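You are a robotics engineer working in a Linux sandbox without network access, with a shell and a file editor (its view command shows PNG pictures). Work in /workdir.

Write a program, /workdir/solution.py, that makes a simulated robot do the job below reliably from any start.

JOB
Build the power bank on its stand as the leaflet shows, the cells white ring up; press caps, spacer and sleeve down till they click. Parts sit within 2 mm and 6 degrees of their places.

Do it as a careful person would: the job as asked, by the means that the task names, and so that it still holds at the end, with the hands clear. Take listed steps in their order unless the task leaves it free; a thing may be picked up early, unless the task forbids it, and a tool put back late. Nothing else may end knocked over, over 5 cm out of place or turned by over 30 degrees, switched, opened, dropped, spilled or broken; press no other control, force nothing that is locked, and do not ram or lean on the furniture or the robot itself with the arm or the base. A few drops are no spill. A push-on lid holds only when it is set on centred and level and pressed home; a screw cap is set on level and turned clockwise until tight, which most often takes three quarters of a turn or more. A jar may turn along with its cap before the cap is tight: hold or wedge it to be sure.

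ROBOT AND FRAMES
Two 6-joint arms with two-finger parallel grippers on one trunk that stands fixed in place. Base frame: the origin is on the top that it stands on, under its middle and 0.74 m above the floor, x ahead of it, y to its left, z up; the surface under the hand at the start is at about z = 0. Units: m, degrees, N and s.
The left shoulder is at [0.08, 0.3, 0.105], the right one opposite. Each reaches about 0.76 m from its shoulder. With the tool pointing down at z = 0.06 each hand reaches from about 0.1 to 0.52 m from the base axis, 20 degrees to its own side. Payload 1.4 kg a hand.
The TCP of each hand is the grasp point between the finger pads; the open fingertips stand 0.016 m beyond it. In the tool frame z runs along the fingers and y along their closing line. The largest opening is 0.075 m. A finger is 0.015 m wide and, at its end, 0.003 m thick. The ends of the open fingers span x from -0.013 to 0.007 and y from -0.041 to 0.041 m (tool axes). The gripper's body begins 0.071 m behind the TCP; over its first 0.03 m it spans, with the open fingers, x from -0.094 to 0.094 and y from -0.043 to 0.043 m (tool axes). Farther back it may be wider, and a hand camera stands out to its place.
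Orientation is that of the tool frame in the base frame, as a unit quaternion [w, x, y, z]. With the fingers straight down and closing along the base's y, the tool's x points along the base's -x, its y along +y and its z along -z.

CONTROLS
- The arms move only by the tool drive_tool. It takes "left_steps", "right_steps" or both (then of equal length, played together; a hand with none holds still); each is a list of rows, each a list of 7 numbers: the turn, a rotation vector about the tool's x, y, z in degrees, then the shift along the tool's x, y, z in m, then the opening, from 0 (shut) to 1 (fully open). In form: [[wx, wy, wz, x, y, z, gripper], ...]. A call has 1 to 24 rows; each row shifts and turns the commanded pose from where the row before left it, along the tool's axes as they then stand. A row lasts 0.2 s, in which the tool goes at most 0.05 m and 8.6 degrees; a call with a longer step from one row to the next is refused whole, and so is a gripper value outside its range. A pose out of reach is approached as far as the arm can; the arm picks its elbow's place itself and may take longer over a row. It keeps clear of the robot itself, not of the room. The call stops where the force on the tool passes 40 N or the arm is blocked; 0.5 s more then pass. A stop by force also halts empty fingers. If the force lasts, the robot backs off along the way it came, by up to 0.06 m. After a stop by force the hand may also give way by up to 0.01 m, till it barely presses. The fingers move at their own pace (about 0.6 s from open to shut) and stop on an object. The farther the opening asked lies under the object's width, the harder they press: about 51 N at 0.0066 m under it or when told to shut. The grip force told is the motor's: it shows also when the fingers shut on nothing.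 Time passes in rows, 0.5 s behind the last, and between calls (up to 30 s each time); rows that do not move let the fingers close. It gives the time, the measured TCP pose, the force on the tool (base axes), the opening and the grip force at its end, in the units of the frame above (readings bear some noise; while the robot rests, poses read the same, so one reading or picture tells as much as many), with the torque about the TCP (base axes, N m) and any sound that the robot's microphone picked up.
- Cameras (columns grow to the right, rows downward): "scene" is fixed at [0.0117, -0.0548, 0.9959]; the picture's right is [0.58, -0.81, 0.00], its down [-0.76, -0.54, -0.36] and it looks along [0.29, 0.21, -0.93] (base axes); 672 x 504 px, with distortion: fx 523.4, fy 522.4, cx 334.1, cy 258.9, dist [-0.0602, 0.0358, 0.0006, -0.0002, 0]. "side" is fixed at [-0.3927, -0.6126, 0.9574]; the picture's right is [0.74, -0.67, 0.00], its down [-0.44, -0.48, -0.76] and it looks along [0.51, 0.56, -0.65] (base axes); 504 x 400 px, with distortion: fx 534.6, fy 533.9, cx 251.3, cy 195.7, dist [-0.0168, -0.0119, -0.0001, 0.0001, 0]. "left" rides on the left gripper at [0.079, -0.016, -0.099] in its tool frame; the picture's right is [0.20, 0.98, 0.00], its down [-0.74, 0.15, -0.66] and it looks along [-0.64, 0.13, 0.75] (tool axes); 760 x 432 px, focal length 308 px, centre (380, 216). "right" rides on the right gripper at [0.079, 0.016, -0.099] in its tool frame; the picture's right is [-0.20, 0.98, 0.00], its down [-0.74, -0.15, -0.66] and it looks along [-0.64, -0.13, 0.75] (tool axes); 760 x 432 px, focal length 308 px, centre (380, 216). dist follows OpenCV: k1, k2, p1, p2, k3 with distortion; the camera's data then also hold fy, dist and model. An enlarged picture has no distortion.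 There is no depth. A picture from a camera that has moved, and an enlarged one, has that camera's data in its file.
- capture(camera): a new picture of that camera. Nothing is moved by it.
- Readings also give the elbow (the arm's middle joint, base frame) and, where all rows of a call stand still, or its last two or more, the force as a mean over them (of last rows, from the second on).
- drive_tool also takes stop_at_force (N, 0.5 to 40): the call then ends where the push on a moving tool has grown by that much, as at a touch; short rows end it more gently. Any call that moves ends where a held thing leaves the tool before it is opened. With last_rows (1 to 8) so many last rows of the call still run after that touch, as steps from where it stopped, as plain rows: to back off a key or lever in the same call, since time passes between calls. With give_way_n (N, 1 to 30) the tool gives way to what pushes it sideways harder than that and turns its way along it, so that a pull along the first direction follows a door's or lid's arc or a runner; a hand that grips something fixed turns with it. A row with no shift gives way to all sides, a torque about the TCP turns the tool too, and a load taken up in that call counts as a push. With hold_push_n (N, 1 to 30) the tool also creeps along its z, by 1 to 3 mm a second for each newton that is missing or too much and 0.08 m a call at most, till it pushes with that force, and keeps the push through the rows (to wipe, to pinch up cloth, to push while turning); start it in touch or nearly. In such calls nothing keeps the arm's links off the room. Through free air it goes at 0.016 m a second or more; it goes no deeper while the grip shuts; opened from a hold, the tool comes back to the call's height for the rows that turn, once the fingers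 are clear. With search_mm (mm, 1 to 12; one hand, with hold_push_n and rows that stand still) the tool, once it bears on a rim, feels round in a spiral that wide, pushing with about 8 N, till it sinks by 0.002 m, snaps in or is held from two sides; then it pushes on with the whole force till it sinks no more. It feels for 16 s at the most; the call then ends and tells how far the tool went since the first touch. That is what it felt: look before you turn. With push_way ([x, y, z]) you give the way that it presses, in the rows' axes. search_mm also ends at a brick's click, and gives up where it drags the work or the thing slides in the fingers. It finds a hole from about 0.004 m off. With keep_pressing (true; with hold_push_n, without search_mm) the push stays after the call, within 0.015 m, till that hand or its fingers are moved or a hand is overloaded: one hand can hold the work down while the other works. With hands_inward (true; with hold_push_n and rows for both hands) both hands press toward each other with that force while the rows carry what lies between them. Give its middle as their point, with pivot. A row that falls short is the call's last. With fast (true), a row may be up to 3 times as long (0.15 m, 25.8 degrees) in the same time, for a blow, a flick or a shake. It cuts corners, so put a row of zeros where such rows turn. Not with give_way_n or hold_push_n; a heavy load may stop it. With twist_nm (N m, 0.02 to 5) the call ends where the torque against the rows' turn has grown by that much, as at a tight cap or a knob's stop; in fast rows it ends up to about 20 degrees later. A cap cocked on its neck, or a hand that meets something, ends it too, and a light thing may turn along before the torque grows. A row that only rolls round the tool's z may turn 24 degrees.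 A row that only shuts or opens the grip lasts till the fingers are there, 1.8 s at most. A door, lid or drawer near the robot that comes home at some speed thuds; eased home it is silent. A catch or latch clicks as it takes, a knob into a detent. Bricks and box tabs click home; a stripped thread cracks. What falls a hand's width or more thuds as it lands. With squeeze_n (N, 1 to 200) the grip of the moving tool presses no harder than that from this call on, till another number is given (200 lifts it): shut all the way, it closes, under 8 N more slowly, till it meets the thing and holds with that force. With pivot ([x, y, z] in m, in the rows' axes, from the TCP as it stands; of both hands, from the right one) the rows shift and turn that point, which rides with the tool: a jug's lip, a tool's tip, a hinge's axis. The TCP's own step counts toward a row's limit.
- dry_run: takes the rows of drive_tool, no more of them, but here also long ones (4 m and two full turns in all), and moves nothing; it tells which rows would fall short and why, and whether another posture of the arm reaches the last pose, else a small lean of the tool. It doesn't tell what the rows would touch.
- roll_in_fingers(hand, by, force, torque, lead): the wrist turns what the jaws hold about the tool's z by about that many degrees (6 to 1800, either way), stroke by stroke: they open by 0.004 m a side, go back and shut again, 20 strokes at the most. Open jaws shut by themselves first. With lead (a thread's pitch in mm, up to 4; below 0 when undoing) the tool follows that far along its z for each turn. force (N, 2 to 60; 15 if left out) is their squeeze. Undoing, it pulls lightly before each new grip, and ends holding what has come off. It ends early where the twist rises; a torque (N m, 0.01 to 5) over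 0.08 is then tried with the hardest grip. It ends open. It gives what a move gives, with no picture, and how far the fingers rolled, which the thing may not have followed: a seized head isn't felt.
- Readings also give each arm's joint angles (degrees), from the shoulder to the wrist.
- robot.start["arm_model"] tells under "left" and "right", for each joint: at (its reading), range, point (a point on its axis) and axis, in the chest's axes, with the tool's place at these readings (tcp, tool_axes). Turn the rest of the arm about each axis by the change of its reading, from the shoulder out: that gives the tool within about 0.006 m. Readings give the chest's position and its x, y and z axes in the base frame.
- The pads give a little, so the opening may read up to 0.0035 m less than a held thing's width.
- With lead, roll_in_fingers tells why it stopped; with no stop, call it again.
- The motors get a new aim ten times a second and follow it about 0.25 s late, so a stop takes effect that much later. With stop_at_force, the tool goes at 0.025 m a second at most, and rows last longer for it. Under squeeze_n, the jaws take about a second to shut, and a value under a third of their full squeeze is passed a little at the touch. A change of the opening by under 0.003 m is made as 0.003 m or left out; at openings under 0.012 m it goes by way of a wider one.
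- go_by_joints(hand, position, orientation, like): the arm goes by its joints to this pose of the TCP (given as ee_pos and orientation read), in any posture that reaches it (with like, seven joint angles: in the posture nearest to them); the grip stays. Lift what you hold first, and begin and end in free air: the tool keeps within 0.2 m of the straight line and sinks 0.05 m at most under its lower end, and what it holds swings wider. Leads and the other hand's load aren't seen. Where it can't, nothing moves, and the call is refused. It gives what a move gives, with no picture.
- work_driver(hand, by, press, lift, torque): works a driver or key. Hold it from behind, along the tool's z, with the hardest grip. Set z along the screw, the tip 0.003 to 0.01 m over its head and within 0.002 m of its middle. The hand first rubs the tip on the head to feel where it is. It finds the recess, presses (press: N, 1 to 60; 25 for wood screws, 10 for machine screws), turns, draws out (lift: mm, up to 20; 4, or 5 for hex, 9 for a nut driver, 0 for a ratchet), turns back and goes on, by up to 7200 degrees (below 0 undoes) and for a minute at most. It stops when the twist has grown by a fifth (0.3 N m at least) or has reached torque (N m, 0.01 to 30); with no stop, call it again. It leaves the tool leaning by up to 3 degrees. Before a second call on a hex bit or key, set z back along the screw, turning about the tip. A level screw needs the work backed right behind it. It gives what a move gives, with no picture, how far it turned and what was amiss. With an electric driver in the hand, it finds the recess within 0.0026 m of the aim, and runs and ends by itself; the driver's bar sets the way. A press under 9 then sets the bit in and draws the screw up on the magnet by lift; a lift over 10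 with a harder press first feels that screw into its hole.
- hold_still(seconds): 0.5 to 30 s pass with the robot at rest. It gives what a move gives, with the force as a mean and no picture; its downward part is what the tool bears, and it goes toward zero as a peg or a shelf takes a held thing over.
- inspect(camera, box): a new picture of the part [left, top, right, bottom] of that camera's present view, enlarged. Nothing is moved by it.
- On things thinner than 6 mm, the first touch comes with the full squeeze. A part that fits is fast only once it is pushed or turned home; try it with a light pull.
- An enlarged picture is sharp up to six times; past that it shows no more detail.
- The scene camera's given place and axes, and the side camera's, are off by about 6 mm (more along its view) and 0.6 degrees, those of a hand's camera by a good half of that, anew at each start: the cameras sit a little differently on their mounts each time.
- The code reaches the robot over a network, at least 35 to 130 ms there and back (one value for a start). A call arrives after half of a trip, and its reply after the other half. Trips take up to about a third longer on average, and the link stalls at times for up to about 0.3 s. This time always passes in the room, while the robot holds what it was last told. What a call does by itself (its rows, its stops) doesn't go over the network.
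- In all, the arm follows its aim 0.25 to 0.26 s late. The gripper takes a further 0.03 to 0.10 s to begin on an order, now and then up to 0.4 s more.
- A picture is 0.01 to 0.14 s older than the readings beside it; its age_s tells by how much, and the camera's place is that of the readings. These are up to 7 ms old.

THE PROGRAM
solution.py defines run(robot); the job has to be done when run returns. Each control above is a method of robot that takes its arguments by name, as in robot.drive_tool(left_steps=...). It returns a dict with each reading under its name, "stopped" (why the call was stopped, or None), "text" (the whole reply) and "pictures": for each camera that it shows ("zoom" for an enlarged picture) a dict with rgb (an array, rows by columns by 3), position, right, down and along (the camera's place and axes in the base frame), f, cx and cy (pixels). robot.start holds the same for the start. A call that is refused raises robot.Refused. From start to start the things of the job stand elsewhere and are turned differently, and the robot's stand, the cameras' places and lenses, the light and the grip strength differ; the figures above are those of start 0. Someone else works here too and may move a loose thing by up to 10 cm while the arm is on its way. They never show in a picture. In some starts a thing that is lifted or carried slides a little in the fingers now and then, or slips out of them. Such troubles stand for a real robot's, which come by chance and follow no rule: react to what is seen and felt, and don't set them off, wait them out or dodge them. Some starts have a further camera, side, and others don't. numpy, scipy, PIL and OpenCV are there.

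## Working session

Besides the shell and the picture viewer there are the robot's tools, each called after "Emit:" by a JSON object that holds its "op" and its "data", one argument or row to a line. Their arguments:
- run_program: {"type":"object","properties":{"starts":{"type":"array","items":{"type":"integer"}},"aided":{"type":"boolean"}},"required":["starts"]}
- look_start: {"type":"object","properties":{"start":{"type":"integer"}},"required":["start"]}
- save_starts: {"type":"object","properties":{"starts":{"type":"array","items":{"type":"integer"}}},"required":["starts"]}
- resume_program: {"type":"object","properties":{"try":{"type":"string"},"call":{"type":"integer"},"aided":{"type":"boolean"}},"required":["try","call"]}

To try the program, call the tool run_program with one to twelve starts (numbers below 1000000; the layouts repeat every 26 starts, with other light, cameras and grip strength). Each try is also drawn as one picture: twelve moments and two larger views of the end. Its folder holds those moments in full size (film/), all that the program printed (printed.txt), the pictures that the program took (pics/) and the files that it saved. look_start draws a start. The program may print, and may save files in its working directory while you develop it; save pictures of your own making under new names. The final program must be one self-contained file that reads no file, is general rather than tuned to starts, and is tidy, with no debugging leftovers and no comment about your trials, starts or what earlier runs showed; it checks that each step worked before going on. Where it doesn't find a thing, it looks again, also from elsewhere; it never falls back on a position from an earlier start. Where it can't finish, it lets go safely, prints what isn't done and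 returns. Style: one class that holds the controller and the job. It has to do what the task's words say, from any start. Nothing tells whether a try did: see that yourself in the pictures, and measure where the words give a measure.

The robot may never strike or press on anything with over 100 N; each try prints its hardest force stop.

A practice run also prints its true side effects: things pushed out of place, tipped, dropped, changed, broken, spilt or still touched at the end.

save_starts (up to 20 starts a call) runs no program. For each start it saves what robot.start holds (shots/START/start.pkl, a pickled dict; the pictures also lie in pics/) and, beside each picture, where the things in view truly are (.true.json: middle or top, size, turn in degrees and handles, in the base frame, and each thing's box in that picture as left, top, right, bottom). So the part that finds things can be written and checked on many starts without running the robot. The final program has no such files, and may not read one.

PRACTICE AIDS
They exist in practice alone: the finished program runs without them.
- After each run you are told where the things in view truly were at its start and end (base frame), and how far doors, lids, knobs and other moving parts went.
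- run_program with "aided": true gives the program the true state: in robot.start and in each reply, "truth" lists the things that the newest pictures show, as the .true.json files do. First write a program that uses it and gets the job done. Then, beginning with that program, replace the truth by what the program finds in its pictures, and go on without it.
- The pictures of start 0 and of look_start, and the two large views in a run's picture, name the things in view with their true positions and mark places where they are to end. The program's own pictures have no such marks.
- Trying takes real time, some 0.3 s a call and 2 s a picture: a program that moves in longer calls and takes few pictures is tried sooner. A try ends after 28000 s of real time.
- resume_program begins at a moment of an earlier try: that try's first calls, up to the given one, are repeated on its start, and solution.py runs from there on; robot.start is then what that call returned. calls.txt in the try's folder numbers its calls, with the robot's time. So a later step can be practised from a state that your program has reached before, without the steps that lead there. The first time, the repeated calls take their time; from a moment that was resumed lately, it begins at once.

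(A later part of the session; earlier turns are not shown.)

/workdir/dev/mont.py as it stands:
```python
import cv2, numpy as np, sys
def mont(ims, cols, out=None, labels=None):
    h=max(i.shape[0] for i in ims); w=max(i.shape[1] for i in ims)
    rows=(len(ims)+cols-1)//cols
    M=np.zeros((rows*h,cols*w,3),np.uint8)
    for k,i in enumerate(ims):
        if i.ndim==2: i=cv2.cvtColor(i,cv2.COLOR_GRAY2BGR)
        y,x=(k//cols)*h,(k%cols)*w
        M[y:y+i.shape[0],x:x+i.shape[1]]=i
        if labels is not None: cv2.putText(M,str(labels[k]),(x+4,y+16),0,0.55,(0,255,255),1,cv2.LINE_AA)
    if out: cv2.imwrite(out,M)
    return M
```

Emit:
{"op": "run_program", "data": {
  "starts": [26,27,28,29,30,31,32,33,34,35,36,37]
}}

```text
start 26: the program ran to its end; ended at 6 s after 30 calls; force stops 0; side effects: none; picture: runs/014_start26/film.png
truly, at the start (base frame, m): steel assembly stand middle [0.276, 0.114, 0.009], turned -171.0 degrees; copper contact plate middle [0.26, 0.334, 0.015], turned -116.0 degrees; purple round cell middle [0.047, 0.105, 0.033], turned 92.0 degrees; purple round cell middle [0.416, -0.122, 0.033], turned -12.0 degrees; purple round cell middle [0.447, 0.064, 0.033], turned 91.0 degrees; purple round cell middle [0.386, 0.137, 0.033], turned 151.0 degrees; purple round cell middle [0.454, 0.113, 0.033], turned 128.0 degrees; red cell bridge middle [0.466, 0.3, 0.008], turned -89.0 degrees; green charger board middle [0.361, 0.285, 0.018], turned -116.0 degrees; black foot cap middle [0.21, 0.358, 0.018], turned -116.0 degrees; white cell spacer middle [0.112, -0.001, 0.011], turned -58.0 degrees; blue metal sleeve middle [0.455, -0.024, 0.043], turned -94.0 degrees; grey top cap middle [0.205, -0.016, 0.004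], turned -119.0 degrees; orange dust cap middle [0.258, -0.11, 0.005], turned 24.0 degrees; orange dust cap middle [0.125, 0.169, 0.005], turned -95.0 degrees; teal phone back middle [0.324, -0.39, 0.031], turned -90.0 degrees
truly, at the end (base frame, m): steel assembly stand middle [0.276, 0.114, 0.009], turned -171.0 degrees; copper contact plate middle [0.26, 0.334, 0.015], turned -116.0 degrees; purple round cell middle [0.047, 0.105, 0.033], turned 92.0 degrees; purple round cell middle [0.416, -0.122, 0.033], turned -12.0 degrees; purple round cell middle [0.447, 0.064, 0.033], turned 91.0 degrees; purple round cell middle [0.386, 0.137, 0.033], turned 151.0 degrees; purple round cell middle [0.454, 0.113, 0.033], turned 128.0 degrees; red cell bridge middle [0.466, 0.3, 0.008], turned -89.0 degrees; green charger board middle [0.361, 0.285, 0.018], turned -116.0 degrees; black foot cap middle [0.21, 0.358, 0.018], turned -116.0 degrees; white cell spacer middle [0.112, -0.001, 0.011], turned -58.0 degrees; blue metal sleeve middle [0.455, -0.024, 0.043], turned -94.0 degrees; grey top cap middle [0.205, -0.016, 0.004], turned -119.0 degrees; orange dust cap middle [0.258, -0.11, 0.005], turned 24.0 degrees; orange dust cap middle [0.125, 0.169, 0.005], turned -95.0 degrees; new socket board middle [0.289, -0.255, 0.015], turned -90.0 degrees
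t 960.1118035316467 22.28251624107361

start 27: the program ran to its end; ended at 7 s after 30 calls; force stops 0; side effects: none; picture: runs/014_start27/film.png
truly, at the start (base frame, m): steel assembly stand middle [0.281, 0.144, 0.009], turned 89.0 degrees; copper contact plate middle [0.244, 0.339, 0.015], turned -101.0 degrees; purple round cell middle [0.206, 0.196, 0.033], turned 35.0 degrees; purple round cell middle [0.276, -0.154, 0.033], turned -83.0 degrees; purple round cell middle [0.242, -0.079, 0.033], turned 174.0 degrees; purple round cell middle [0.368, 0.077, 0.033], turned 75.0 degrees; purple round cell middle [0.297, -0.052, 0.033], turned -24.0 degrees; red cell bridge middle [0.444, 0.143, 0.008], turned 62.0 degrees; green charger board middle [0.354, 0.319, 0.018], turned -101.0 degrees; black foot cap middle [0.189, 0.35, 0.018], turned -101.0 degrees; white cell spacer middle [0.441, -0.136, 0.011], turned -135.0 degrees; blue metal sleeve middle [0.17, -0.16, 0.015], turned 4.0 degrees; grey top cap middle [0.189, 0.002, 0.004], turned 163.0 degrees; orange dust cap middle [0.109, 0.181, 0.005], turned 170.0 degrees; orange dust cap middle [0.133, -0.069, 0.005], turned -91.0 degrees; teal phone back middle [0.324, -0.39, 0.031], turned -90.0 degrees
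truly, at the end (base frame, m): steel assembly stand middle [0.281, 0.144, 0.009], turned 89.0 degrees; copper contact plate middle [0.244, 0.339, 0.015], turned -101.0 degrees; purple round cell middle [0.206, 0.196, 0.033], turned 35.0 degrees; purple round cell middle [0.276, -0.154, 0.033], turned -83.0 degrees; purple round cell middle [0.242, -0.079, 0.033], turned 174.0 degrees; purple round cell middle [0.368, 0.077, 0.033], turned 75.0 degrees; purple round cell middle [0.297, -0.052, 0.033], turned -24.0 degrees; red cell bridge middle [0.444, 0.143, 0.008], turned 62.0 degrees; green charger board middle [0.354, 0.319, 0.018], turned -101.0 degrees; black foot cap middle [0.189, 0.35, 0.018], turned -101.0 degrees; white cell spacer middle [0.441, -0.136, 0.011], turned -135.0 degrees; blue metal sleeve middle [0.17, -0.16, 0.015], turned 4.0 degrees; grey top cap middle [0.189, 0.002, 0.004], turned 163.0 degrees; orange dust cap middle [0.109, 0.181, 0.005], turned 170.0 degrees; orange dust cap middle [0.133, -0.069, 0.005], turned -91.0 degrees; new socket board middle [0.289, -0.255, 0.015], turned -90.0 degrees
t 961.1743488311768 22.613452672958374

start 28: the program ran to its end; ended at 5 s after 30 calls; force stops 0; side effects: none; picture: runs/014_start28/film.png
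truly, at the start (base frame, m): steel assembly stand middle [0.301, 0.261, 0.009], turned -92.0 degrees; copper contact plate middle [0.209, 0.465, 0.015], turned -84.0 degrees; purple round cell middle [0.212, -0.078, 0.033], turned 80.0 degrees; purple round cell middle [0.283, 0.053, 0.033], turned -93.0 degrees; purple round cell middle [0.141, 0.137, 0.033], turned -8.0 degrees; purple round cell middle [0.164, 0.002, 0.033], turned 98.0 degrees; purple round cell middle [0.126, 0.182, 0.033], turned -138.0 degrees; red cell bridge middle [0.193, 0.174, 0.008], turned -97.0 degrees; green charger board middle [0.32, 0.478, 0.018], turned -84.0 degrees; black foot cap middle [0.153, 0.459, 0.018], turned -84.0 degrees; white cell spacer middle [0.412, 0.278, 0.011], turned -64.0 degrees; blue metal sleeve middle [0.438, 0.111, 0.015], turned 113.0 degrees; grey top cap middle [0.141, 0.066, 0.004], turned 12.0 degrees; orange dust cap middle [0.531, -0.021, 0.005], turned 69.0 degrees; orange dust cap middle [0.18, 0.275, 0.005], turned 147.0 degrees; teal phone back middle [0.324, -0.29, 0.031], turned -90.0 degrees
truly, at the end (base frame, m): steel assembly stand middle [0.301, 0.261, 0.009], turned -92.0 degrees; copper contact plate middle [0.209, 0.465, 0.015], turned -84.0 degrees; purple round cell middle [0.212, -0.078, 0.033], turned 80.0 degrees; purple round cell middle [0.283, 0.053, 0.033], turned -93.0 degrees; purple round cell middle [0.141, 0.137, 0.033], turned -8.0 degrees; purple round cell middle [0.164, 0.002, 0.033], turned 98.0 degrees; purple round cell middle [0.126, 0.182, 0.033], turned -138.0 degrees; red cell bridge middle [0.193, 0.174, 0.008], turned -97.0 degrees; green charger board middle [0.32, 0.478, 0.018], turned -84.0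 degrees; black foot cap middle [0.153, 0.459, 0.018], turned -84.0 degrees; white cell spacer middle [0.412, 0.278, 0.011], turned -64.0 degrees; blue metal sleeve middle [0.438, 0.111, 0.015], turned 113.0 degrees; grey top cap middle [0.141, 0.066, 0.004], turned 12.0 degrees; orange dust cap middle [0.531, -0.021, 0.005], turned 69.0 degrees; orange dust cap middle [0.18, 0.275, 0.005], turned 147.0 degrees; teal phone back middle [0.324, -0.29, 0.031], turned -90.0 degrees
t 925.2941837310791 21.533653736114502

start 29: the program ran to its end; ended at 5 s after 30 calls; force stops 0; side effects: none; picture: runs/014_start29/film.png
truly, at the start (base frame, m): steel assembly stand middle [0.344, 0.017, 0.009], turned 171.0 degrees; copper contact plate middle [0.31, 0.269, 0.015], turned -64.0 degrees; purple round cell middle [0.209, -0.342, 0.033], turned 149.0 degrees; purple round cell middle [0.22, -0.251, 0.033], turned -8.0 degrees; purple round cell middle [0.238, -0.086, 0.033], turned 64.0 degrees; purple round cell middle [0.517, -0.208, 0.033], turned 88.0 degrees; purple round cell middle [0.46, -0.06, 0.033], turned 162.0 degrees; red cell bridge middle [0.254, 0.128, 0.008], turned 10.0 degrees; green charger board middle [0.41, 0.319, 0.018], turned -64.0 degrees; black foot cap middle [0.259, 0.244, 0.018], turned -64.0 degrees; white cell spacer middle [0.114, 0.006, 0.011], turned 109.0 degrees; blue metal sleeve middle [0.421, -0.2, 0.043], turned -84.0 degrees; grey top cap middle [0.128, -0.16, 0.004], turned -98.0 degrees; orange dust cap middle [0.408, -0.288, 0.005], turned 164.0 degrees; orange dust cap middle [0.235, 0.036, 0.005], turned -135.0 degrees; long parts board middle [0.335, 0.282, 0.007], turned -64.0 degrees
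truly, at the end (base frame, m): steel assembly stand middle [0.344, 0.017, 0.009], turned 171.0 degrees; copper contact plate middle [0.31, 0.269, 0.015], turned -64.0 degrees; purple round cell middle [0.209, -0.342, 0.033], turned 149.0 degrees; purple round cell middle [0.22, -0.251, 0.033], turned -8.0 degrees; purple round cell middle [0.238, -0.086, 0.033], turned 64.0 degrees; purple round cell middle [0.517, -0.208, 0.033], turned 88.0 degrees; purple round cell middle [0.46, -0.06, 0.033], turned 162.0 degrees; red cell bridge middle [0.254, 0.128, 0.008], turned 10.0 degrees; green charger board middle [0.41, 0.319, 0.018], turned -64.0 degrees; black foot cap middle [0.259, 0.244, 0.018], turned -64.0 degrees; white cell spacer middle [0.114, 0.006, 0.011], turned 109.0 degrees; blue metal sleeve middle [0.421, -0.2, 0.043], turned -84.0 degrees; grey top cap middle [0.128, -0.16, 0.004], turned -98.0 degrees; orange dust cap middle [0.408, -0.288, 0.005], turned 164.0 degrees; orange dust cap middle [0.235, 0.036, 0.005], turned -135.0 degrees; new socket board middle [0.289, -0.355, 0.015], turned -90.0 degrees
t 940.5867328643799 25.57169198989868

start 30: the program ran to its end; ended at 7 s after 30 calls; force stops 0; side effects: none; picture: runs/014_start30/film.png
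truly, at the start (base frame, m): steel assembly stand middle [0.28, 0.231, 0.009], turned -18.0 degrees; copper contact plate middle [0.242, 0.439, 0.015], turned -113.0 degrees; purple round cell middle [0.317, -0.061, 0.033], turned 24.0 degrees; purple round cell middle [0.257, 0.129, 0.033], turned -9.0 degrees; purple round cell middle [0.16, 0.179, 0.033], turned -43.0 degrees; purple round cell middle [0.447, -0.128, 0.033], turned 123.0 degrees; purple round cell middle [0.083, 0.127, 0.033], turned 55.0 degrees; red cell bridge middle [0.294, 0.418, 0.013], turned -113.0 degrees; green charger board middle [0.345, 0.396, 0.018], turned -113.0 degrees; black foot cap middle [0.19, 0.461, 0.018], turned -113.0 degrees; white cell spacer middle [0.438, 0.386, 0.011], turned 79.0 degrees; blue metal sleeve middle [0.439, 0.014, 0.015], turned -88.0 degrees; grey top cap middle [0.165, 0.04, 0.004], turned -46.0 degrees; orange dust cap middle [0.183, 0.124, 0.005], turned 48.0 degrees; orange dust cap middle [0.469, 0.245, 0.005], turned 119.0 degrees; teal phone back middle [0.324, -0.29, 0.031], turned -90.0 degrees
truly, at the end (base frame, m): steel assembly stand middle [0.28, 0.231, 0.009], turned -18.0 degrees; copper contact plate middle [0.242, 0.439, 0.015], turned -113.0 degrees; purple round cell middle [0.317, -0.061, 0.033], turned 24.0 degrees; purple round cell middle [0.257, 0.129, 0.033], turned -9.0 degrees; purple round cell middle [0.16, 0.179, 0.033], turned -43.0 degrees; purple round cell middle [0.447, -0.128, 0.033], turned 123.0 degrees; purple round cell middle [0.083, 0.127, 0.033], turned 55.0 degrees; red cell bridge middle [0.294, 0.418, 0.013], turned -113.0 degrees; green charger board middle [0.345, 0.396, 0.018], turned -113.0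 degrees; black foot cap middle [0.19, 0.461, 0.018], turned -113.0 degrees; white cell spacer middle [0.438, 0.386, 0.011], turned 79.0 degrees; blue metal sleeve middle [0.439, 0.014, 0.015], turned -88.0 degrees; grey top cap middle [0.165, 0.04, 0.004], turned -46.0 degrees; orange dust cap middle [0.183, 0.124, 0.005], turned 48.0 degrees; orange dust cap middle [0.469, 0.245, 0.005], turned 119.0 degrees; teal phone back middle [0.324, -0.29, 0.031], turned -90.0 degrees
t 942.2287442684174 26.93804693222046

start 31: the program ran to its end; ended at 5 s after 30 calls; force stops 0; side effects: none; picture: runs/014_start31/film.png
truly, at the start (base frame, m): steel assembly stand middle [0.318, 0.335, 0.009], turned -91.0 degrees; copper contact plate middle [0.286, 0.569, 0.015], turned -87.0 degrees; purple round cell middle [0.171, 0.199, 0.033], turned -99.0 degrees; purple round cell middle [0.305, 0.218, 0.033], turned 109.0 degrees; purple round cell middle [0.231, 0.149, 0.033], turned 70.0 degrees; purple round cell middle [0.312, 0.041, 0.033], turned 33.0 degrees; purple round cell middle [0.438, 0.341, 0.033], turned -170.0 degrees; red cell bridge middle [0.097, 0.527, 0.008], turned 76.0 degrees; green charger board middle [0.397, 0.576, 0.018], turned -87.0 degrees; black foot cap middle [0.23, 0.566, 0.018], turned -87.0 degrees; white cell spacer middle [0.158, 0.018, 0.011], turned -1.0 degrees; blue metal sleeve middle [0.474, 0.081, 0.015], turned 163.0 degrees; grey top cap middle [0.167, 0.395, 0.004], turned 63.0 degrees; orange dust cap middle [0.239, 0.377, 0.005], turned -22.0 degrees; orange dust cap middle [0.123, 0.267, 0.005], turned 173.0 degrees; teal phone back middle [0.324, -0.19, 0.031], turned -90.0 degrees
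truly, at the end (base frame, m): steel assembly stand middle [0.318, 0.335, 0.009], turned -91.0 degrees; copper contact plate middle [0.286, 0.569, 0.015], turned -87.0 degrees; purple round cell middle [0.171, 0.199, 0.033], turned -99.0 degrees; purple round cell middle [0.305, 0.218, 0.033], turned 109.0 degrees; purple round cell middle [0.231, 0.149, 0.033], turned 70.0 degrees; purple round cell middle [0.312, 0.041, 0.033], turned 33.0 degrees; purple round cell middle [0.438, 0.341, 0.033], turned -170.0 degrees; red cell bridge middle [0.097, 0.527, 0.008], turned 76.0 degrees; green charger board middle [0.397, 0.576, 0.018], turned -87.0 degrees; black foot cap middle [0.23, 0.566, 0.018], turned -87.0 degrees; white cell spacer middle [0.158, 0.018, 0.011], turned -1.0 degrees; blue metal sleeve middle [0.474, 0.081, 0.015], turned 163.0 degrees; grey top cap middle [0.167, 0.395, 0.004], turned 63.0 degrees; orange dust cap middle [0.239, 0.377, 0.005], turned -22.0 degrees; orange dust cap middle [0.123, 0.267, 0.005], turned 173.0 degrees; teal phone back middle [0.324, -0.19, 0.031], turned -90.0 degrees
t 961.3522715568542 21.602672338485718

start 32: the program ran to its end; ended at 5 s after 30 calls; force stops 0; side effects: none; picture: runs/014_start32/film.png
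truly, at the start (base frame, m): steel assembly stand middle [0.152, 0.047, 0.009], turned -100.0 degrees; copper contact plate middle [0.221, 0.375, 0.015], turned -111.0 degrees; purple round cell middle [0.408, -0.216, 0.033], turned -64.0 degrees; purple round cell middle [0.172, 0.18, 0.033], turned 27.0 degrees; purple round cell middle [0.311, 0.065, 0.033], turned 11.0 degrees; purple round cell middle [0.445, 0.039, 0.033], turned -39.0 degrees; purple round cell middle [0.435, 0.179, 0.033], turned 121.0 degrees; red cell bridge middle [0.249, 0.29, 0.013], turned -104.0 degrees; green charger board middle [0.325, 0.335, 0.018], turned -111.0 degrees; black foot cap middle [0.169, 0.395, 0.018], turned -111.0 degrees; white cell spacer middle [0.404, 0.132, 0.011], turned -174.0 degrees; blue metal sleeve middle [0.448, -0.114, 0.015], turned 77.0 degrees; grey top cap middle [0.13, -0.125, 0.004], turned 173.0 degrees; orange dust cap middle [0.142, -0.066, 0.005], turned 106.0 degrees; orange dust cap middle [0.294, 0.007, 0.005], turned 112.0 degrees; teal phone back middle [0.324, -0.39, 0.031], turned -90.0 degrees
truly, at the end (base frame, m): steel assembly stand middle [0.152, 0.047, 0.009], turned -100.0 degrees; copper contact plate middle [0.221, 0.375, 0.015], turned -111.0 degrees; purple round cell middle [0.408, -0.216, 0.033], turned -64.0 degrees; purple round cell middle [0.172, 0.18, 0.033], turned 27.0 degrees; purple round cell middle [0.311, 0.065, 0.033], turned 11.0 degrees; purple round cell middle [0.445, 0.039, 0.033], turned -39.0 degrees; purple round cell middle [0.435, 0.179, 0.033], turned 121.0 degrees; red cell bridge middle [0.249, 0.29, 0.013], turned -104.0 degrees; green charger board middle [0.325, 0.335, 0.018],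 turned -111.0 degrees; black foot cap middle [0.169, 0.395, 0.018], turned -111.0 degrees; white cell spacer middle [0.404, 0.132, 0.011], turned -174.0 degrees; blue metal sleeve middle [0.448, -0.114, 0.015], turned 77.0 degrees; grey top cap middle [0.13, -0.125, 0.004], turned 173.0 degrees; orange dust cap middle [0.142, -0.066, 0.005], turned 106.0 degrees; orange dust cap middle [0.294, 0.007, 0.005], turned 112.0 degrees; new socket board middle [0.289, -0.255, 0.015], turned -90.0 degrees
t 926.0168166160583 23.619498252868652

start 33: the program ran to its end; ended at 6 s after 30 calls; force stops 0; side effects: none; picture: runs/014_start33/film.png
truly, at the start (base frame, m): steel assembly stand middle [0.318, 0.161, 0.009], turned -81.0 degrees; copper contact plate middle [0.313, 0.38, 0.015], turned -100.0 degrees; purple round cell middle [0.403, 0.179, 0.033], turned 179.0 degrees; purple round cell middle [0.423, -0.139, 0.033], turned -53.0 degrees; purple round cell middle [0.296, 0.011, 0.033], turned -2.0 degrees; purple round cell middle [0.207, 0.113, 0.033], turned -73.0 degrees; purple round cell middle [0.188, 0.162, 0.033], turned 14.0 degrees; red cell bridge middle [0.368, 0.37, 0.013], turned -100.0 degrees; green charger board middle [0.423, 0.36, 0.018], turned -100.0 degrees; black foot cap middle [0.258, 0.389, 0.018], turned -100.0 degrees; white cell spacer middle [0.195, -0.037, 0.011], turned -93.0 degrees; blue metal sleeve middle [0.456, 0.192, 0.043], turned -101.0 degrees; grey top cap middle [0.149, -0.167, 0.004], turned -111.0 degrees; orange dust cap middle [0.25, -0.141, 0.005], turned -69.0 degrees; orange dust cap middle [0.099, 0.118, 0.005], turned -65.0 degrees; long parts board middle [0.341, 0.375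, 0.007], turned -100.0 degrees
truly, at the end (base frame, m): steel assembly stand middle [0.318, 0.161, 0.009], turned -81.0 degrees; copper contact plate middle [0.313, 0.38, 0.015], turned -100.0 degrees; purple round cell middle [0.403, 0.179, 0.033], turned 179.0 degrees; purple round cell middle [0.423, -0.139, 0.033], turned -53.0 degrees; purple round cell middle [0.296, 0.011, 0.033], turned -2.0 degrees; purple round cell middle [0.207, 0.113, 0.033], turned -73.0 degrees; purple round cell middle [0.188, 0.162, 0.033], turned 14.0 degrees; red cell bridge middle [0.368, 0.37, 0.013], turned -100.0 degrees; green charger board middle [0.423, 0.36, 0.018], turned -100.0 degrees; black foot cap middle [0.258, 0.389, 0.018], turned -100.0 degrees; white cell spacer middle [0.195, -0.037, 0.011], turned -93.0 degrees; blue metal sleeve middle [0.456, 0.192, 0.043], turned -101.0 degrees; grey top cap middle [0.149, -0.167, 0.004], turned -111.0 degrees; orange dust cap middle [0.25, -0.141, 0.005], turned -69.0 degrees; orange dust cap middle [0.099, 0.118, 0.005], turned -65.0 degrees; new socket board middle [0.289, -0.255, 0.015], turned -90.0 degrees
t 941.6269748210907 26.69356369972229

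start 34: the program ran to its end; ended at 6 s after 30 calls; force stops 0; side effects: none; picture: runs/014_start34/film.png
truly, at the start (base frame, m): steel assembly stand middle [0.333, 0.049, 0.009], turned -94.0 degrees; copper contact plate middle [0.297, 0.247, 0.015], turned -95.0 degrees; purple round cell middle [-0.005, -0.161, 0.033], turned -149.0 degrees; purple round cell middle [0.153, -0.16, 0.033], turned -177.0 degrees; purple round cell middle [0.276, -0.065, 0.033], turned 93.0 degrees; purple round cell middle [0.141, 0.006, 0.033], turned 80.0 degrees; purple round cell middle [0.446, -0.124, 0.033], turned 169.0 degrees; red cell bridge middle [0.361, 0.216, 0.013], turned 78.0 degrees; green charger board middle [0.409, 0.238, 0.018], turned -95.0 degrees; black foot cap middle [0.241, 0.252, 0.018], turned -95.0 degrees; white cell spacer middle [0.442, -0.025, 0.011], turned -117.0 degrees; blue metal sleeve middle [0.193, -0.277, 0.015], turned 87.0 degrees; grey top cap middle [0.294, -0.188, 0.004], turned -88.0 degrees; orange dust cap middle [0.216, 0.065, 0.005], turned 85.0 degrees; orange dust cap middle [0.182, 0.052, 0.005], turned -18.0 degrees; long parts board middle [0.325, 0.245, 0.007], turned -95.0 degrees
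truly, at the end (base frame, m): steel assembly stand middle [0.333, 0.049, 0.009], turned -94.0 degrees; copper contact plate middle [0.297, 0.247, 0.015], turned -95.0 degrees; purple round cell middle [-0.005, -0.161, 0.033], turned -149.0 degrees; purple round cell middle [0.153, -0.16, 0.033], turned -177.0 degrees; purple round cell middle [0.276, -0.065, 0.033], turned 93.0 degrees; purple round cell middle [0.141, 0.006, 0.033], turned 80.0 degrees; purple round cell middle [0.446, -0.124, 0.033], turned 169.0 degrees; red cell bridge middle [0.361, 0.216, 0.013], turned 78.0 degrees; green charger board middle [0.409, 0.238, 0.018], turned -95.0 degrees; black foot cap middle [0.241, 0.252, 0.018], turned -95.0 degrees; white cell spacer middle [0.442, -0.025, 0.011], turned -117.0 degrees; blue metal sleeve middle [0.193, -0.277, 0.015], turned 87.0 degrees; grey top cap middle [0.294, -0.188, 0.004], turned -88.0 degrees; orange dust cap middle [0.216, 0.065, 0.005], turned 85.0 degrees; orange dust cap middle [0.182, 0.052, 0.005], turned -18.0 degrees; new socket board middle [0.289, -0.355, 0.015], turned -90.0 degrees
t 925.4472093582153 23.788476943969727

start 35: the program ran to its end; ended at 5 s after 30 calls; force stops 0; side effects: none; picture: runs/014_start35/film.png
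truly, at the start (base frame, m): steel assembly stand middle [0.172, 0.127, 0.009], turned -121.0 degrees; copper contact plate middle [0.31, 0.319, 0.015], turned -95.0 degrees; purple round cell middle [0.274, 0.178, 0.033], turned 35.0 degrees; purple round cell middle [0.123, -0.041, 0.033], turned 92.0 degrees; purple round cell middle [0.258, -0.184, 0.033], turned 173.0 degrees; purple round cell middle [0.444, -0.098, 0.033], turned 151.0 degrees; purple round cell middle [0.278, -0.11, 0.033], turned -120.0 degrees; red cell bridge middle [0.149, 0.386, 0.008], turned 14.0 degrees; green charger board middle [0.422, 0.31, 0.018], turned -95.0 degrees; black foot cap middle [0.255, 0.324, 0.018], turned -95.0 degrees; white cell spacer middle [0.367, 0.149, 0.011], turned -124.0 degrees; blue metal sleeve middle [0.428, 0.021, 0.015], turned 91.0 degrees; grey top cap middle [0.249, -0.042, 0.004], turned 3.0 degrees; orange dust cap middle [0.126, -0.117, 0.005], turned 121.0 degrees; orange dust cap middle [0.372, -0.208, 0.005], turned 31.0 degrees; long parts board middle [0.338, 0.317, 0.007], turned -95.0 degrees
truly, at the end (base frame, m): steel assembly stand middle [0.172, 0.127, 0.009], turned -121.0 degrees; copper contact plate middle [0.31, 0.319, 0.015], turned -95.0 degrees; purple round cell middle [0.274, 0.178, 0.033], turned 35.0 degrees; purple round cell middle [0.123, -0.041, 0.033], turned 92.0 degrees; purple round cell middle [0.258, -0.184, 0.033], turned 173.0 degrees; purple round cell middle [0.444, -0.098, 0.033], turned 151.0 degrees; purple round cell middle [0.278, -0.11, 0.033], turned -120.0 degrees; red cell bridge middle [0.149, 0.386, 0.008], turned 14.0 degrees; green charger board middle [0.422, 0.31, 0.018], turned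 -95.0 degrees; black foot cap middle [0.255, 0.324, 0.018], turned -95.0 degrees; white cell spacer middle [0.367, 0.149, 0.011], turned -124.0 degrees; blue metal sleeve middle [0.428, 0.021, 0.015], turned 91.0 degrees; grey top cap middle [0.249, -0.042, 0.004], turned 3.0 degrees; orange dust cap middle [0.126, -0.117, 0.005], turned 121.0 degrees; orange dust cap middle [0.372, -0.208, 0.005], turned 31.0 degrees; new socket board middle [0.289, -0.255, 0.015], turned -90.0 degrees
t 961.625077009201 21.230629920959473

start 36: the program ran to its end; ended at 5 s after 30 calls; force stops 0; side effects: none; picture: runs/014_start36/film.png
truly, at the start (base frame, m): steel assembly stand middle [0.262, 0.122, 0.009], turned -85.0 degrees; copper contact plate middle [0.302, 0.368, 0.015], turned -53.0 degrees; purple round cell middle [0.118, 0.03, 0.033], turned -153.0 degrees; purple round cell middle [0.18, 0.074, 0.033], turned -110.0 degrees; purple round cell middle [0.182, 0.208, 0.033], turned 80.0 degrees; purple round cell middle [0.174, -0.012, 0.033], turned -126.0 degrees; purple round cell middle [0.453, 0.039, 0.033], turned -120.0 degrees; red cell bridge middle [0.405, 0.158, 0.008], turned 144.0 degrees; green charger board middle [0.392, 0.434, 0.018], turned -53.0 degrees; black foot cap middle [0.257, 0.334, 0.018], turned -53.0 degrees; white cell spacer middle [0.113, -0.132, 0.011], turned 118.0 degrees; blue metal sleeve middle [0.464, -0.068, 0.043], turned -90.0 degrees; grey top cap middle [0.224, -0.12, 0.004], turned 56.0 degrees; orange dust cap middle [0.231, -0.035, 0.005], turned -17.0 degrees; orange dust cap middle [0.411, -0.184, 0.005], turned -3.0 degrees; teal phone back middle [0.324, -0.39, 0.031], turned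 -90.0 degrees
truly, at the end (base frame, m): steel assembly stand middle [0.262, 0.122, 0.009], turned -85.0 degrees; copper contact plate middle [0.302, 0.368, 0.015], turned -53.0 degrees; purple round cell middle [0.118, 0.03, 0.033], turned -153.0 degrees; purple round cell middle [0.18, 0.074, 0.033], turned -110.0 degrees; purple round cell middle [0.182, 0.208, 0.033], turned 80.0 degrees; purple round cell middle [0.174, -0.012, 0.033], turned -126.0 degrees; purple round cell middle [0.453, 0.039, 0.033], turned -120.0 degrees; red cell bridge middle [0.405, 0.158, 0.008], turned 144.0 degrees; green charger board middle [0.392, 0.434, 0.018], turned -53.0 degrees; black foot cap middle [0.257, 0.334, 0.018], turned -53.0 degrees; white cell spacer middle [0.113, -0.132, 0.011], turned 118.0 degrees; blue metal sleeve middle [0.464, -0.068, 0.043], turned -90.0 degrees; grey top cap middle [0.224, -0.12, 0.004], turned 56.0 degrees; orange dust cap middle [0.231, -0.035, 0.005], turned -17.0 degrees; orange dust cap middle [0.411, -0.184, 0.005], turned -3.0 degrees; new socket board middle [0.289, -0.255, 0.015], turned -90.0 degrees
t 941.9060060977936 26.038368225097656

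start 37: the program ran to its end; ended at 6 s after 30 calls; force stops 0; side effects: none; picture: runs/014_start37/film.png
truly, at the start (base frame, m): steel assembly stand middle [0.307, 0.039, 0.009], turned -77.0 degrees; copper contact plate middle [0.314, 0.237, 0.015], turned -96.0 degrees; purple round cell middle [0.444, 0.08, 0.033], turned -127.0 degrees; purple round cell middle [0.296, -0.225, 0.033], turned 2.0 degrees; purple round cell middle [0.415, 0.005, 0.033], turned 12.0 degrees; purple round cell middle [0.434, -0.038, 0.033], turned -55.0 degrees; purple round cell middle [0.216, 0.029, 0.033], turned -154.0 degrees; red cell bridge middle [0.14, 0.122, 0.008], turned 100.0 degrees; green charger board middle [0.426, 0.226, 0.018], turned -96.0 degrees; black foot cap middle [0.258, 0.242, 0.018], turned -96.0 degrees; white cell spacer middle [0.302, -0.145, 0.011], turned -89.0 degrees; blue metal sleeve middle [0.474, -0.193, 0.015], turned -30.0 degrees; grey top cap middle [0.172, -0.197, 0.004], turned 101.0 degrees; orange dust cap middle [0.228, -0.272, 0.005], turned -16.0 degrees; orange dust cap middle [0.139, 0.038, 0.005], turned 136.0 degrees; long parts board middle [0.342, 0.234, 0.007], turned -96.0 degrees
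truly, at the end (base frame, m): steel assembly stand middle [0.307, 0.039, 0.009], turned -77.0 degrees; copper contact plate middle [0.314, 0.237, 0.015], turned -96.0 degrees; purple round cell middle [0.444, 0.08, 0.033], turned -127.0 degrees; purple round cell middle [0.296, -0.225, 0.033], turned 2.0 degrees; purple round cell middle [0.415, 0.005, 0.033], turned 12.0 degrees; purple round cell middle [0.434, -0.038, 0.033], turned -55.0 degrees; purple round cell middle [0.216, 0.029, 0.033], turned -154.0 degrees; red cell bridge middle [0.14, 0.122, 0.008], turned 100.0 degrees; green charger board middle [0.426, 0.226, 0.018], turned -96.0 degrees; black foot cap middle [0.258, 0.242, 0.018], turned -96.0 degrees; white cell spacer middle [0.302, -0.145, 0.011], turned -89.0 degrees; blue metal sleeve middle [0.474, -0.193, 0.015], turned -30.0 degrees; grey top cap middle [0.172, -0.197, 0.004], turned 101.0 degrees; orange dust cap middle [0.228, -0.272, 0.005], turned -16.0 degrees; orange dust cap middle [0.139, 0.038, 0.005], turned 136.0 degrees; new socket board middle [0.289, -0.355, 0.015], turned -90.0 degrees
t 925.1109654903412 22.190409898757935
```

```bash
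cd /workdir
cd dev; cat > survey.py <<'E'
import pickle,glob,numpy as np,cv2
def load(s):
    return pickle.load(open(sorted(glob.glob(f'/workdir/runs/01[45]_start{s}/log.pkl')+glob.glob(f'/workdir/runs/016_start{s}/log.pkl'))[-1],'rb'))
def mosaic(L,tag):
    T=[l[3] for l in L if l[0]=='pic' and l[1]=='scene' and l[2]==tag]
    M=np.hstack([np.vstack([T[3*i+j]['rgb'] for j in range(3)]) for i in range(3)])
    return dict(T[0],rgb=M)
E
python3 - <<'E'
from survey import *
from mont import mont
L=load(26); T=[l[3] for l in L if l[0]=='pic' and l[1]=='scene']
for t in T[:5]: print({k:v for k,v in t.items() if k!='rgb'},t['rgb'].shape)
cv2.imwrite('../v/a.png',cv2.resize(mosaic(L,'B')['rgb'][...,::-1],None,fx=.75,fy=.75,interpolation=cv2.INTER_AREA))
mont([cv2.resize(mosaic(load(s),'B')['rgb'][...,::-1],(504,378),interpolation=cv2.INTER_AREA) for s in range(26,38)],4,'../v/b.png',list(range(26,38)))
E
```

```text
{'position': array([ 0.0796, -0.1758,  0.9848]), 'right': array([ 0.896 , -0.4441,  0.    ]), 'down': array([-0.4154, -0.838 , -0.3538]), 'along': array([ 0.1571,  0.317 , -0.9353]), 'f': 1644.3, 'cx': 992.1, 'cy': 770.8, 'age_s': 0.078} (506, 672, 3)
{'position': array([ 0.0796, -0.1758,  0.9848]), 'right': array([ 0.896 , -0.4441,  0.    ]), 'down': array([-0.4154, -0.838 , -0.3538]), 'along': array([ 0.1571,  0.317 , -0.9353]), 'f': 1657.8, 'cx': 994.5, 'cy': 273.7, 'age_s': 0.101} (506, 672, 3)
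{'position': array([ 0.0796, -0.1758,  0.9848]), 'right': array([ 0.896 , -0.4441,  0.    ]), 'down': array([-0.4154, -0.838 , -0.3538]), 'along': array([ 0.1571,  0.317 , -0.9353]), 'f': 1648.7, 'cx': 992.9, 'cy': -224.7, 'age_s': 0.124} (506, 672, 3)
{'position': array([ 0.0796, -0.1758,  0.9848]), 'right': array([ 0.896 , -0.4441,  0.    ]), 'down': array([-0.4154, -0.838 , -0.3538]), 'along': array([ 0.1571,  0.317 , -0.9353]), 'f': 1668.6, 'cx': 330.1, 'cy': 774.1, 'age_s': 0.08} (506, 672, 3)
{'position': array([ 0.0796, -0.1758,  0.9848]), 'right': array([ 0.896 , -0.4441,  0.    ]), 'down': array([-0.4154, -0.838 , -0.3538]), 'along': array([ 0.1571,  0.317 , -0.9353]), 'f': 1694.4, 'cx': 330.1, 'cy': 273.6, 'age_s': 0.093} (506, 672, 3)
```

View /workdir/v/a.png

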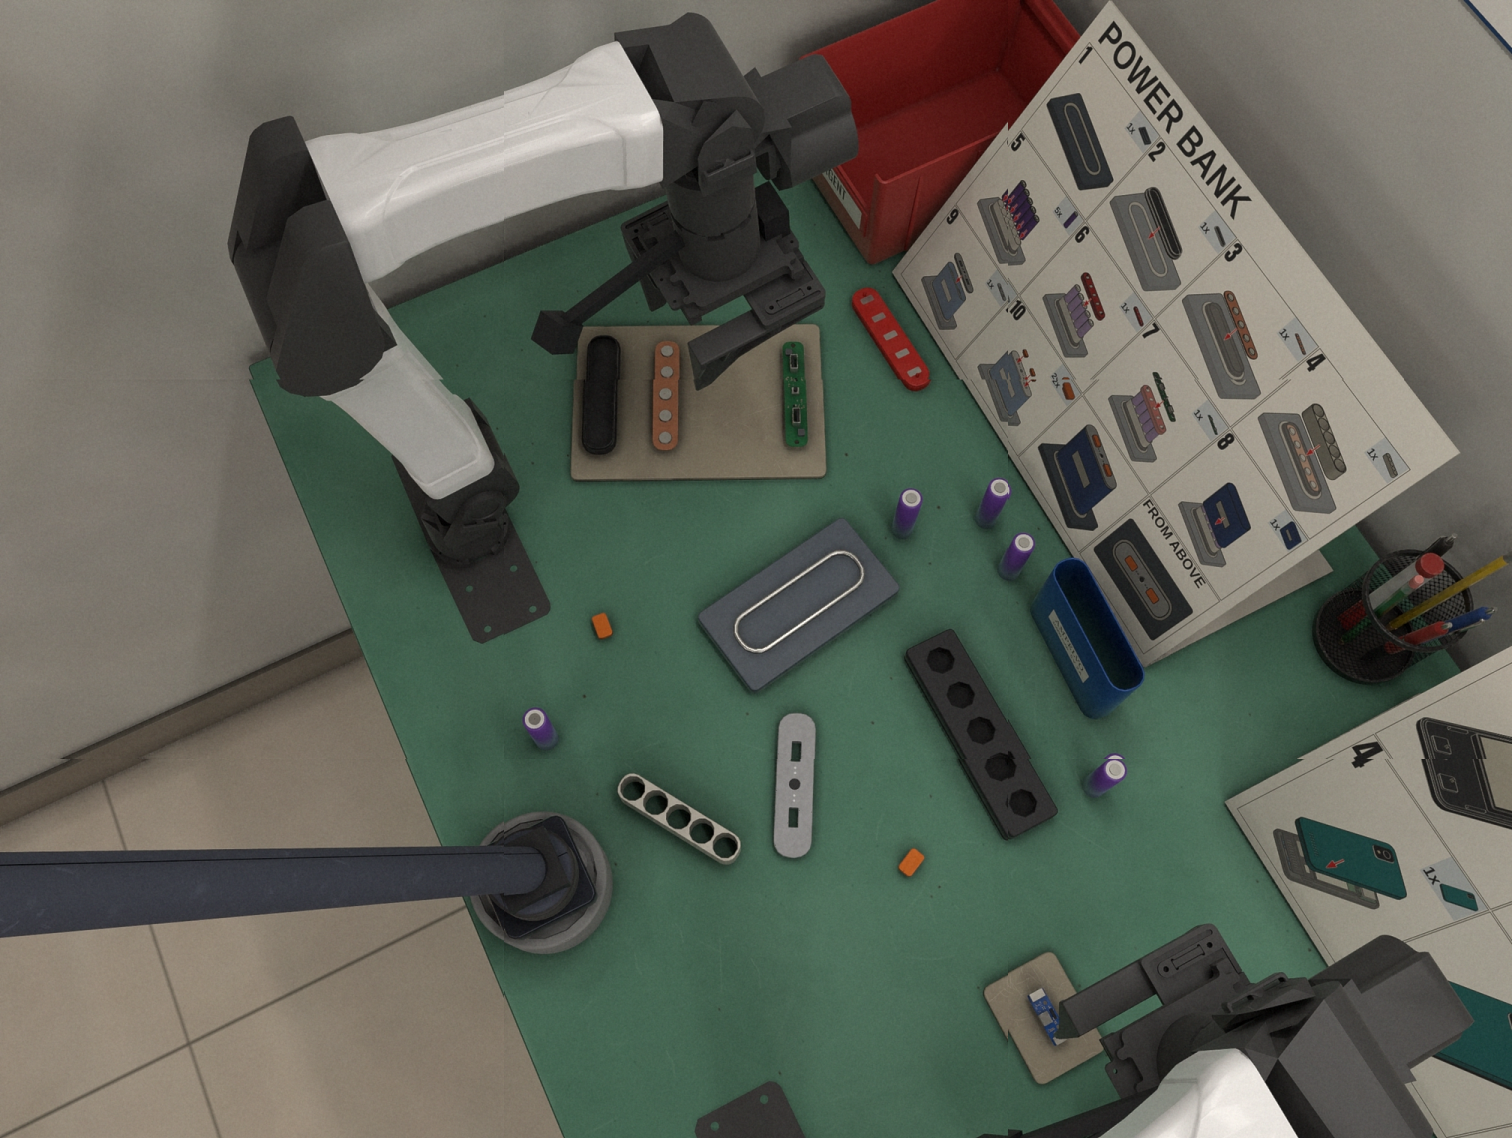

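View /workdir/v/b.png

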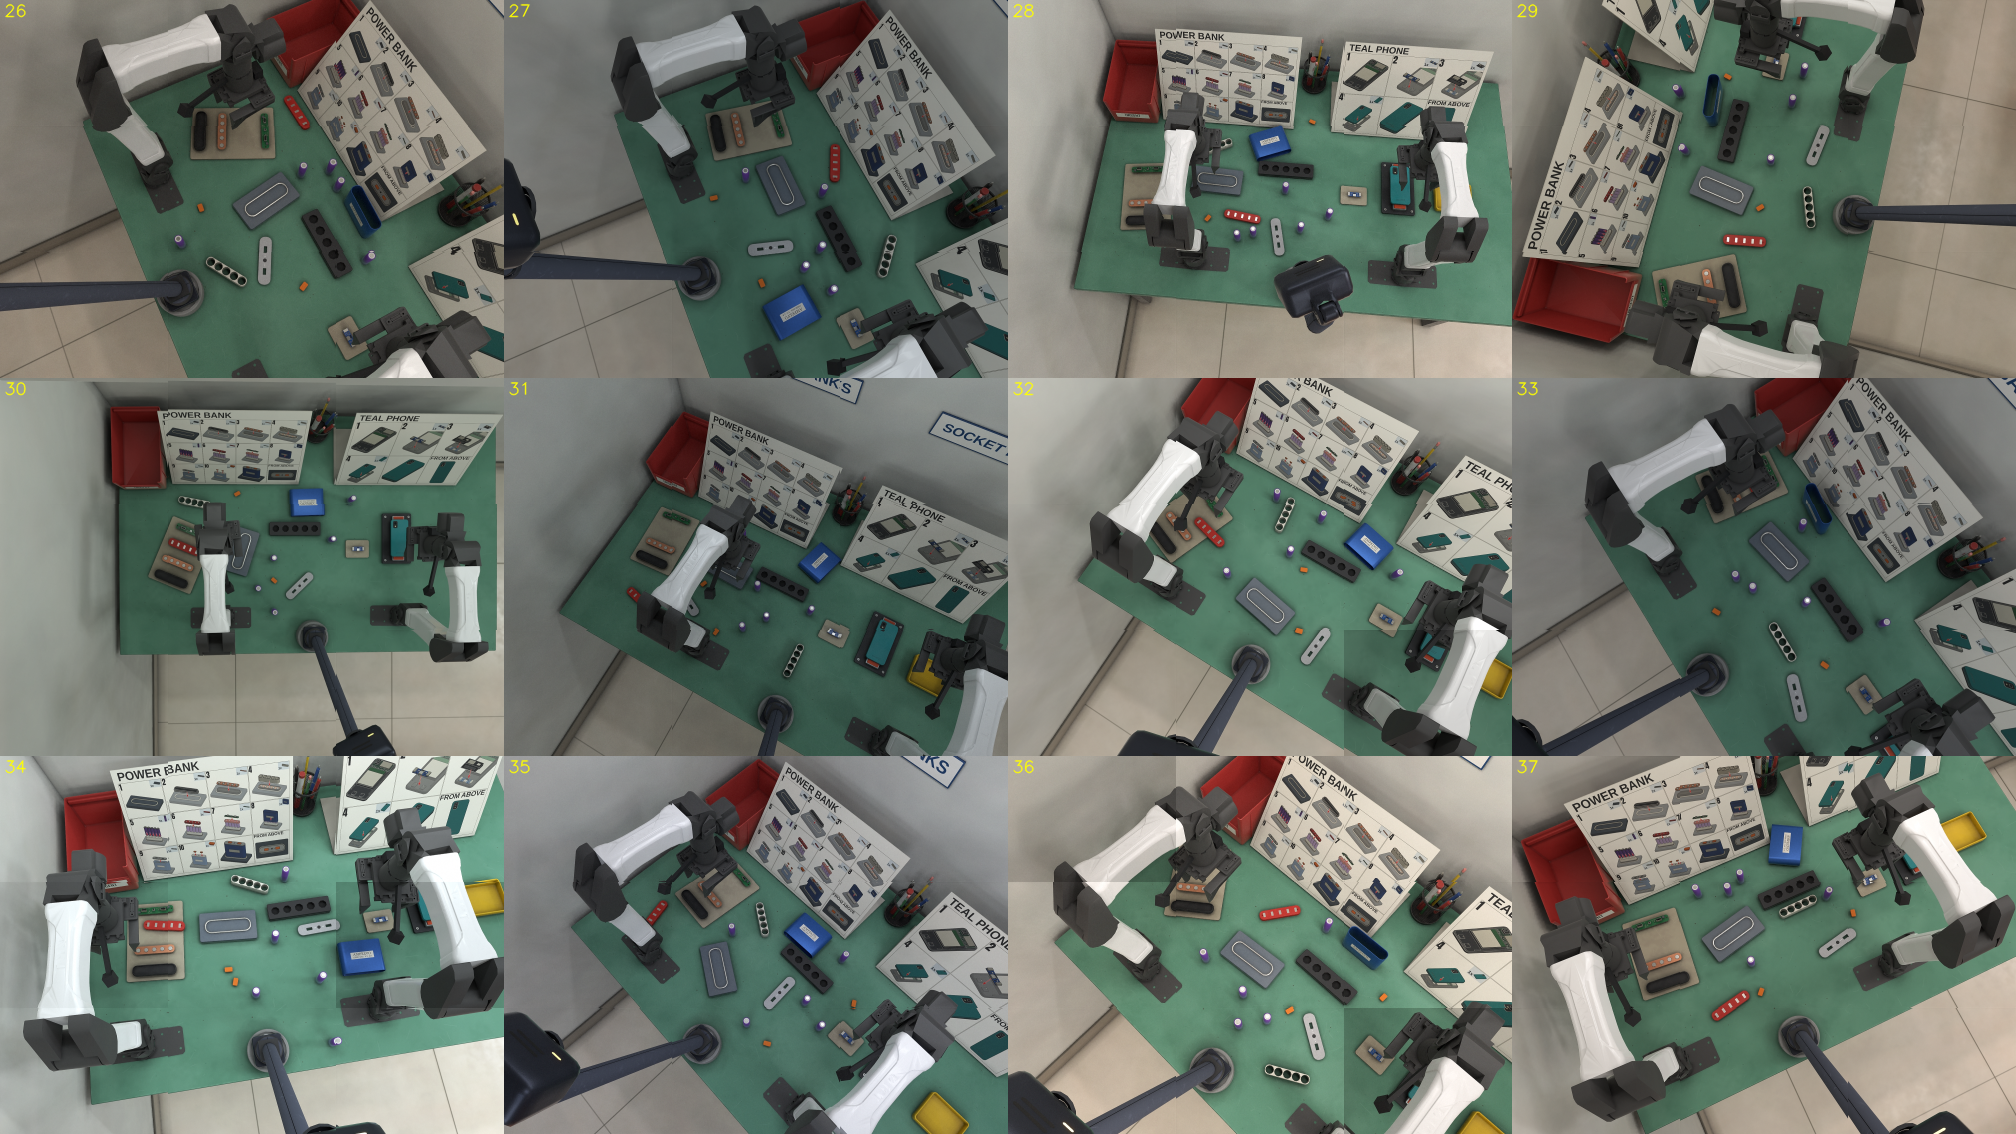

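```bash
cd /workdir/dev; python3 - <<'E'
from survey import *
from mont import mont
ims=[]
for s in (26,28,33,34):
    L=load(s)
    for h,t in (('left','B'),('left','fing'),('right','fing')):
        ims+=[cv2.resize([l[3] for l in L if l[0]=='pic' and l[1]==h and l[2]==t][0]['rgb'][...,::-1],(640,364),interpolation=cv2.INTER_AREA)]
mont(ims,3,'../v/a.png')
E
```

```text
(no output)
```

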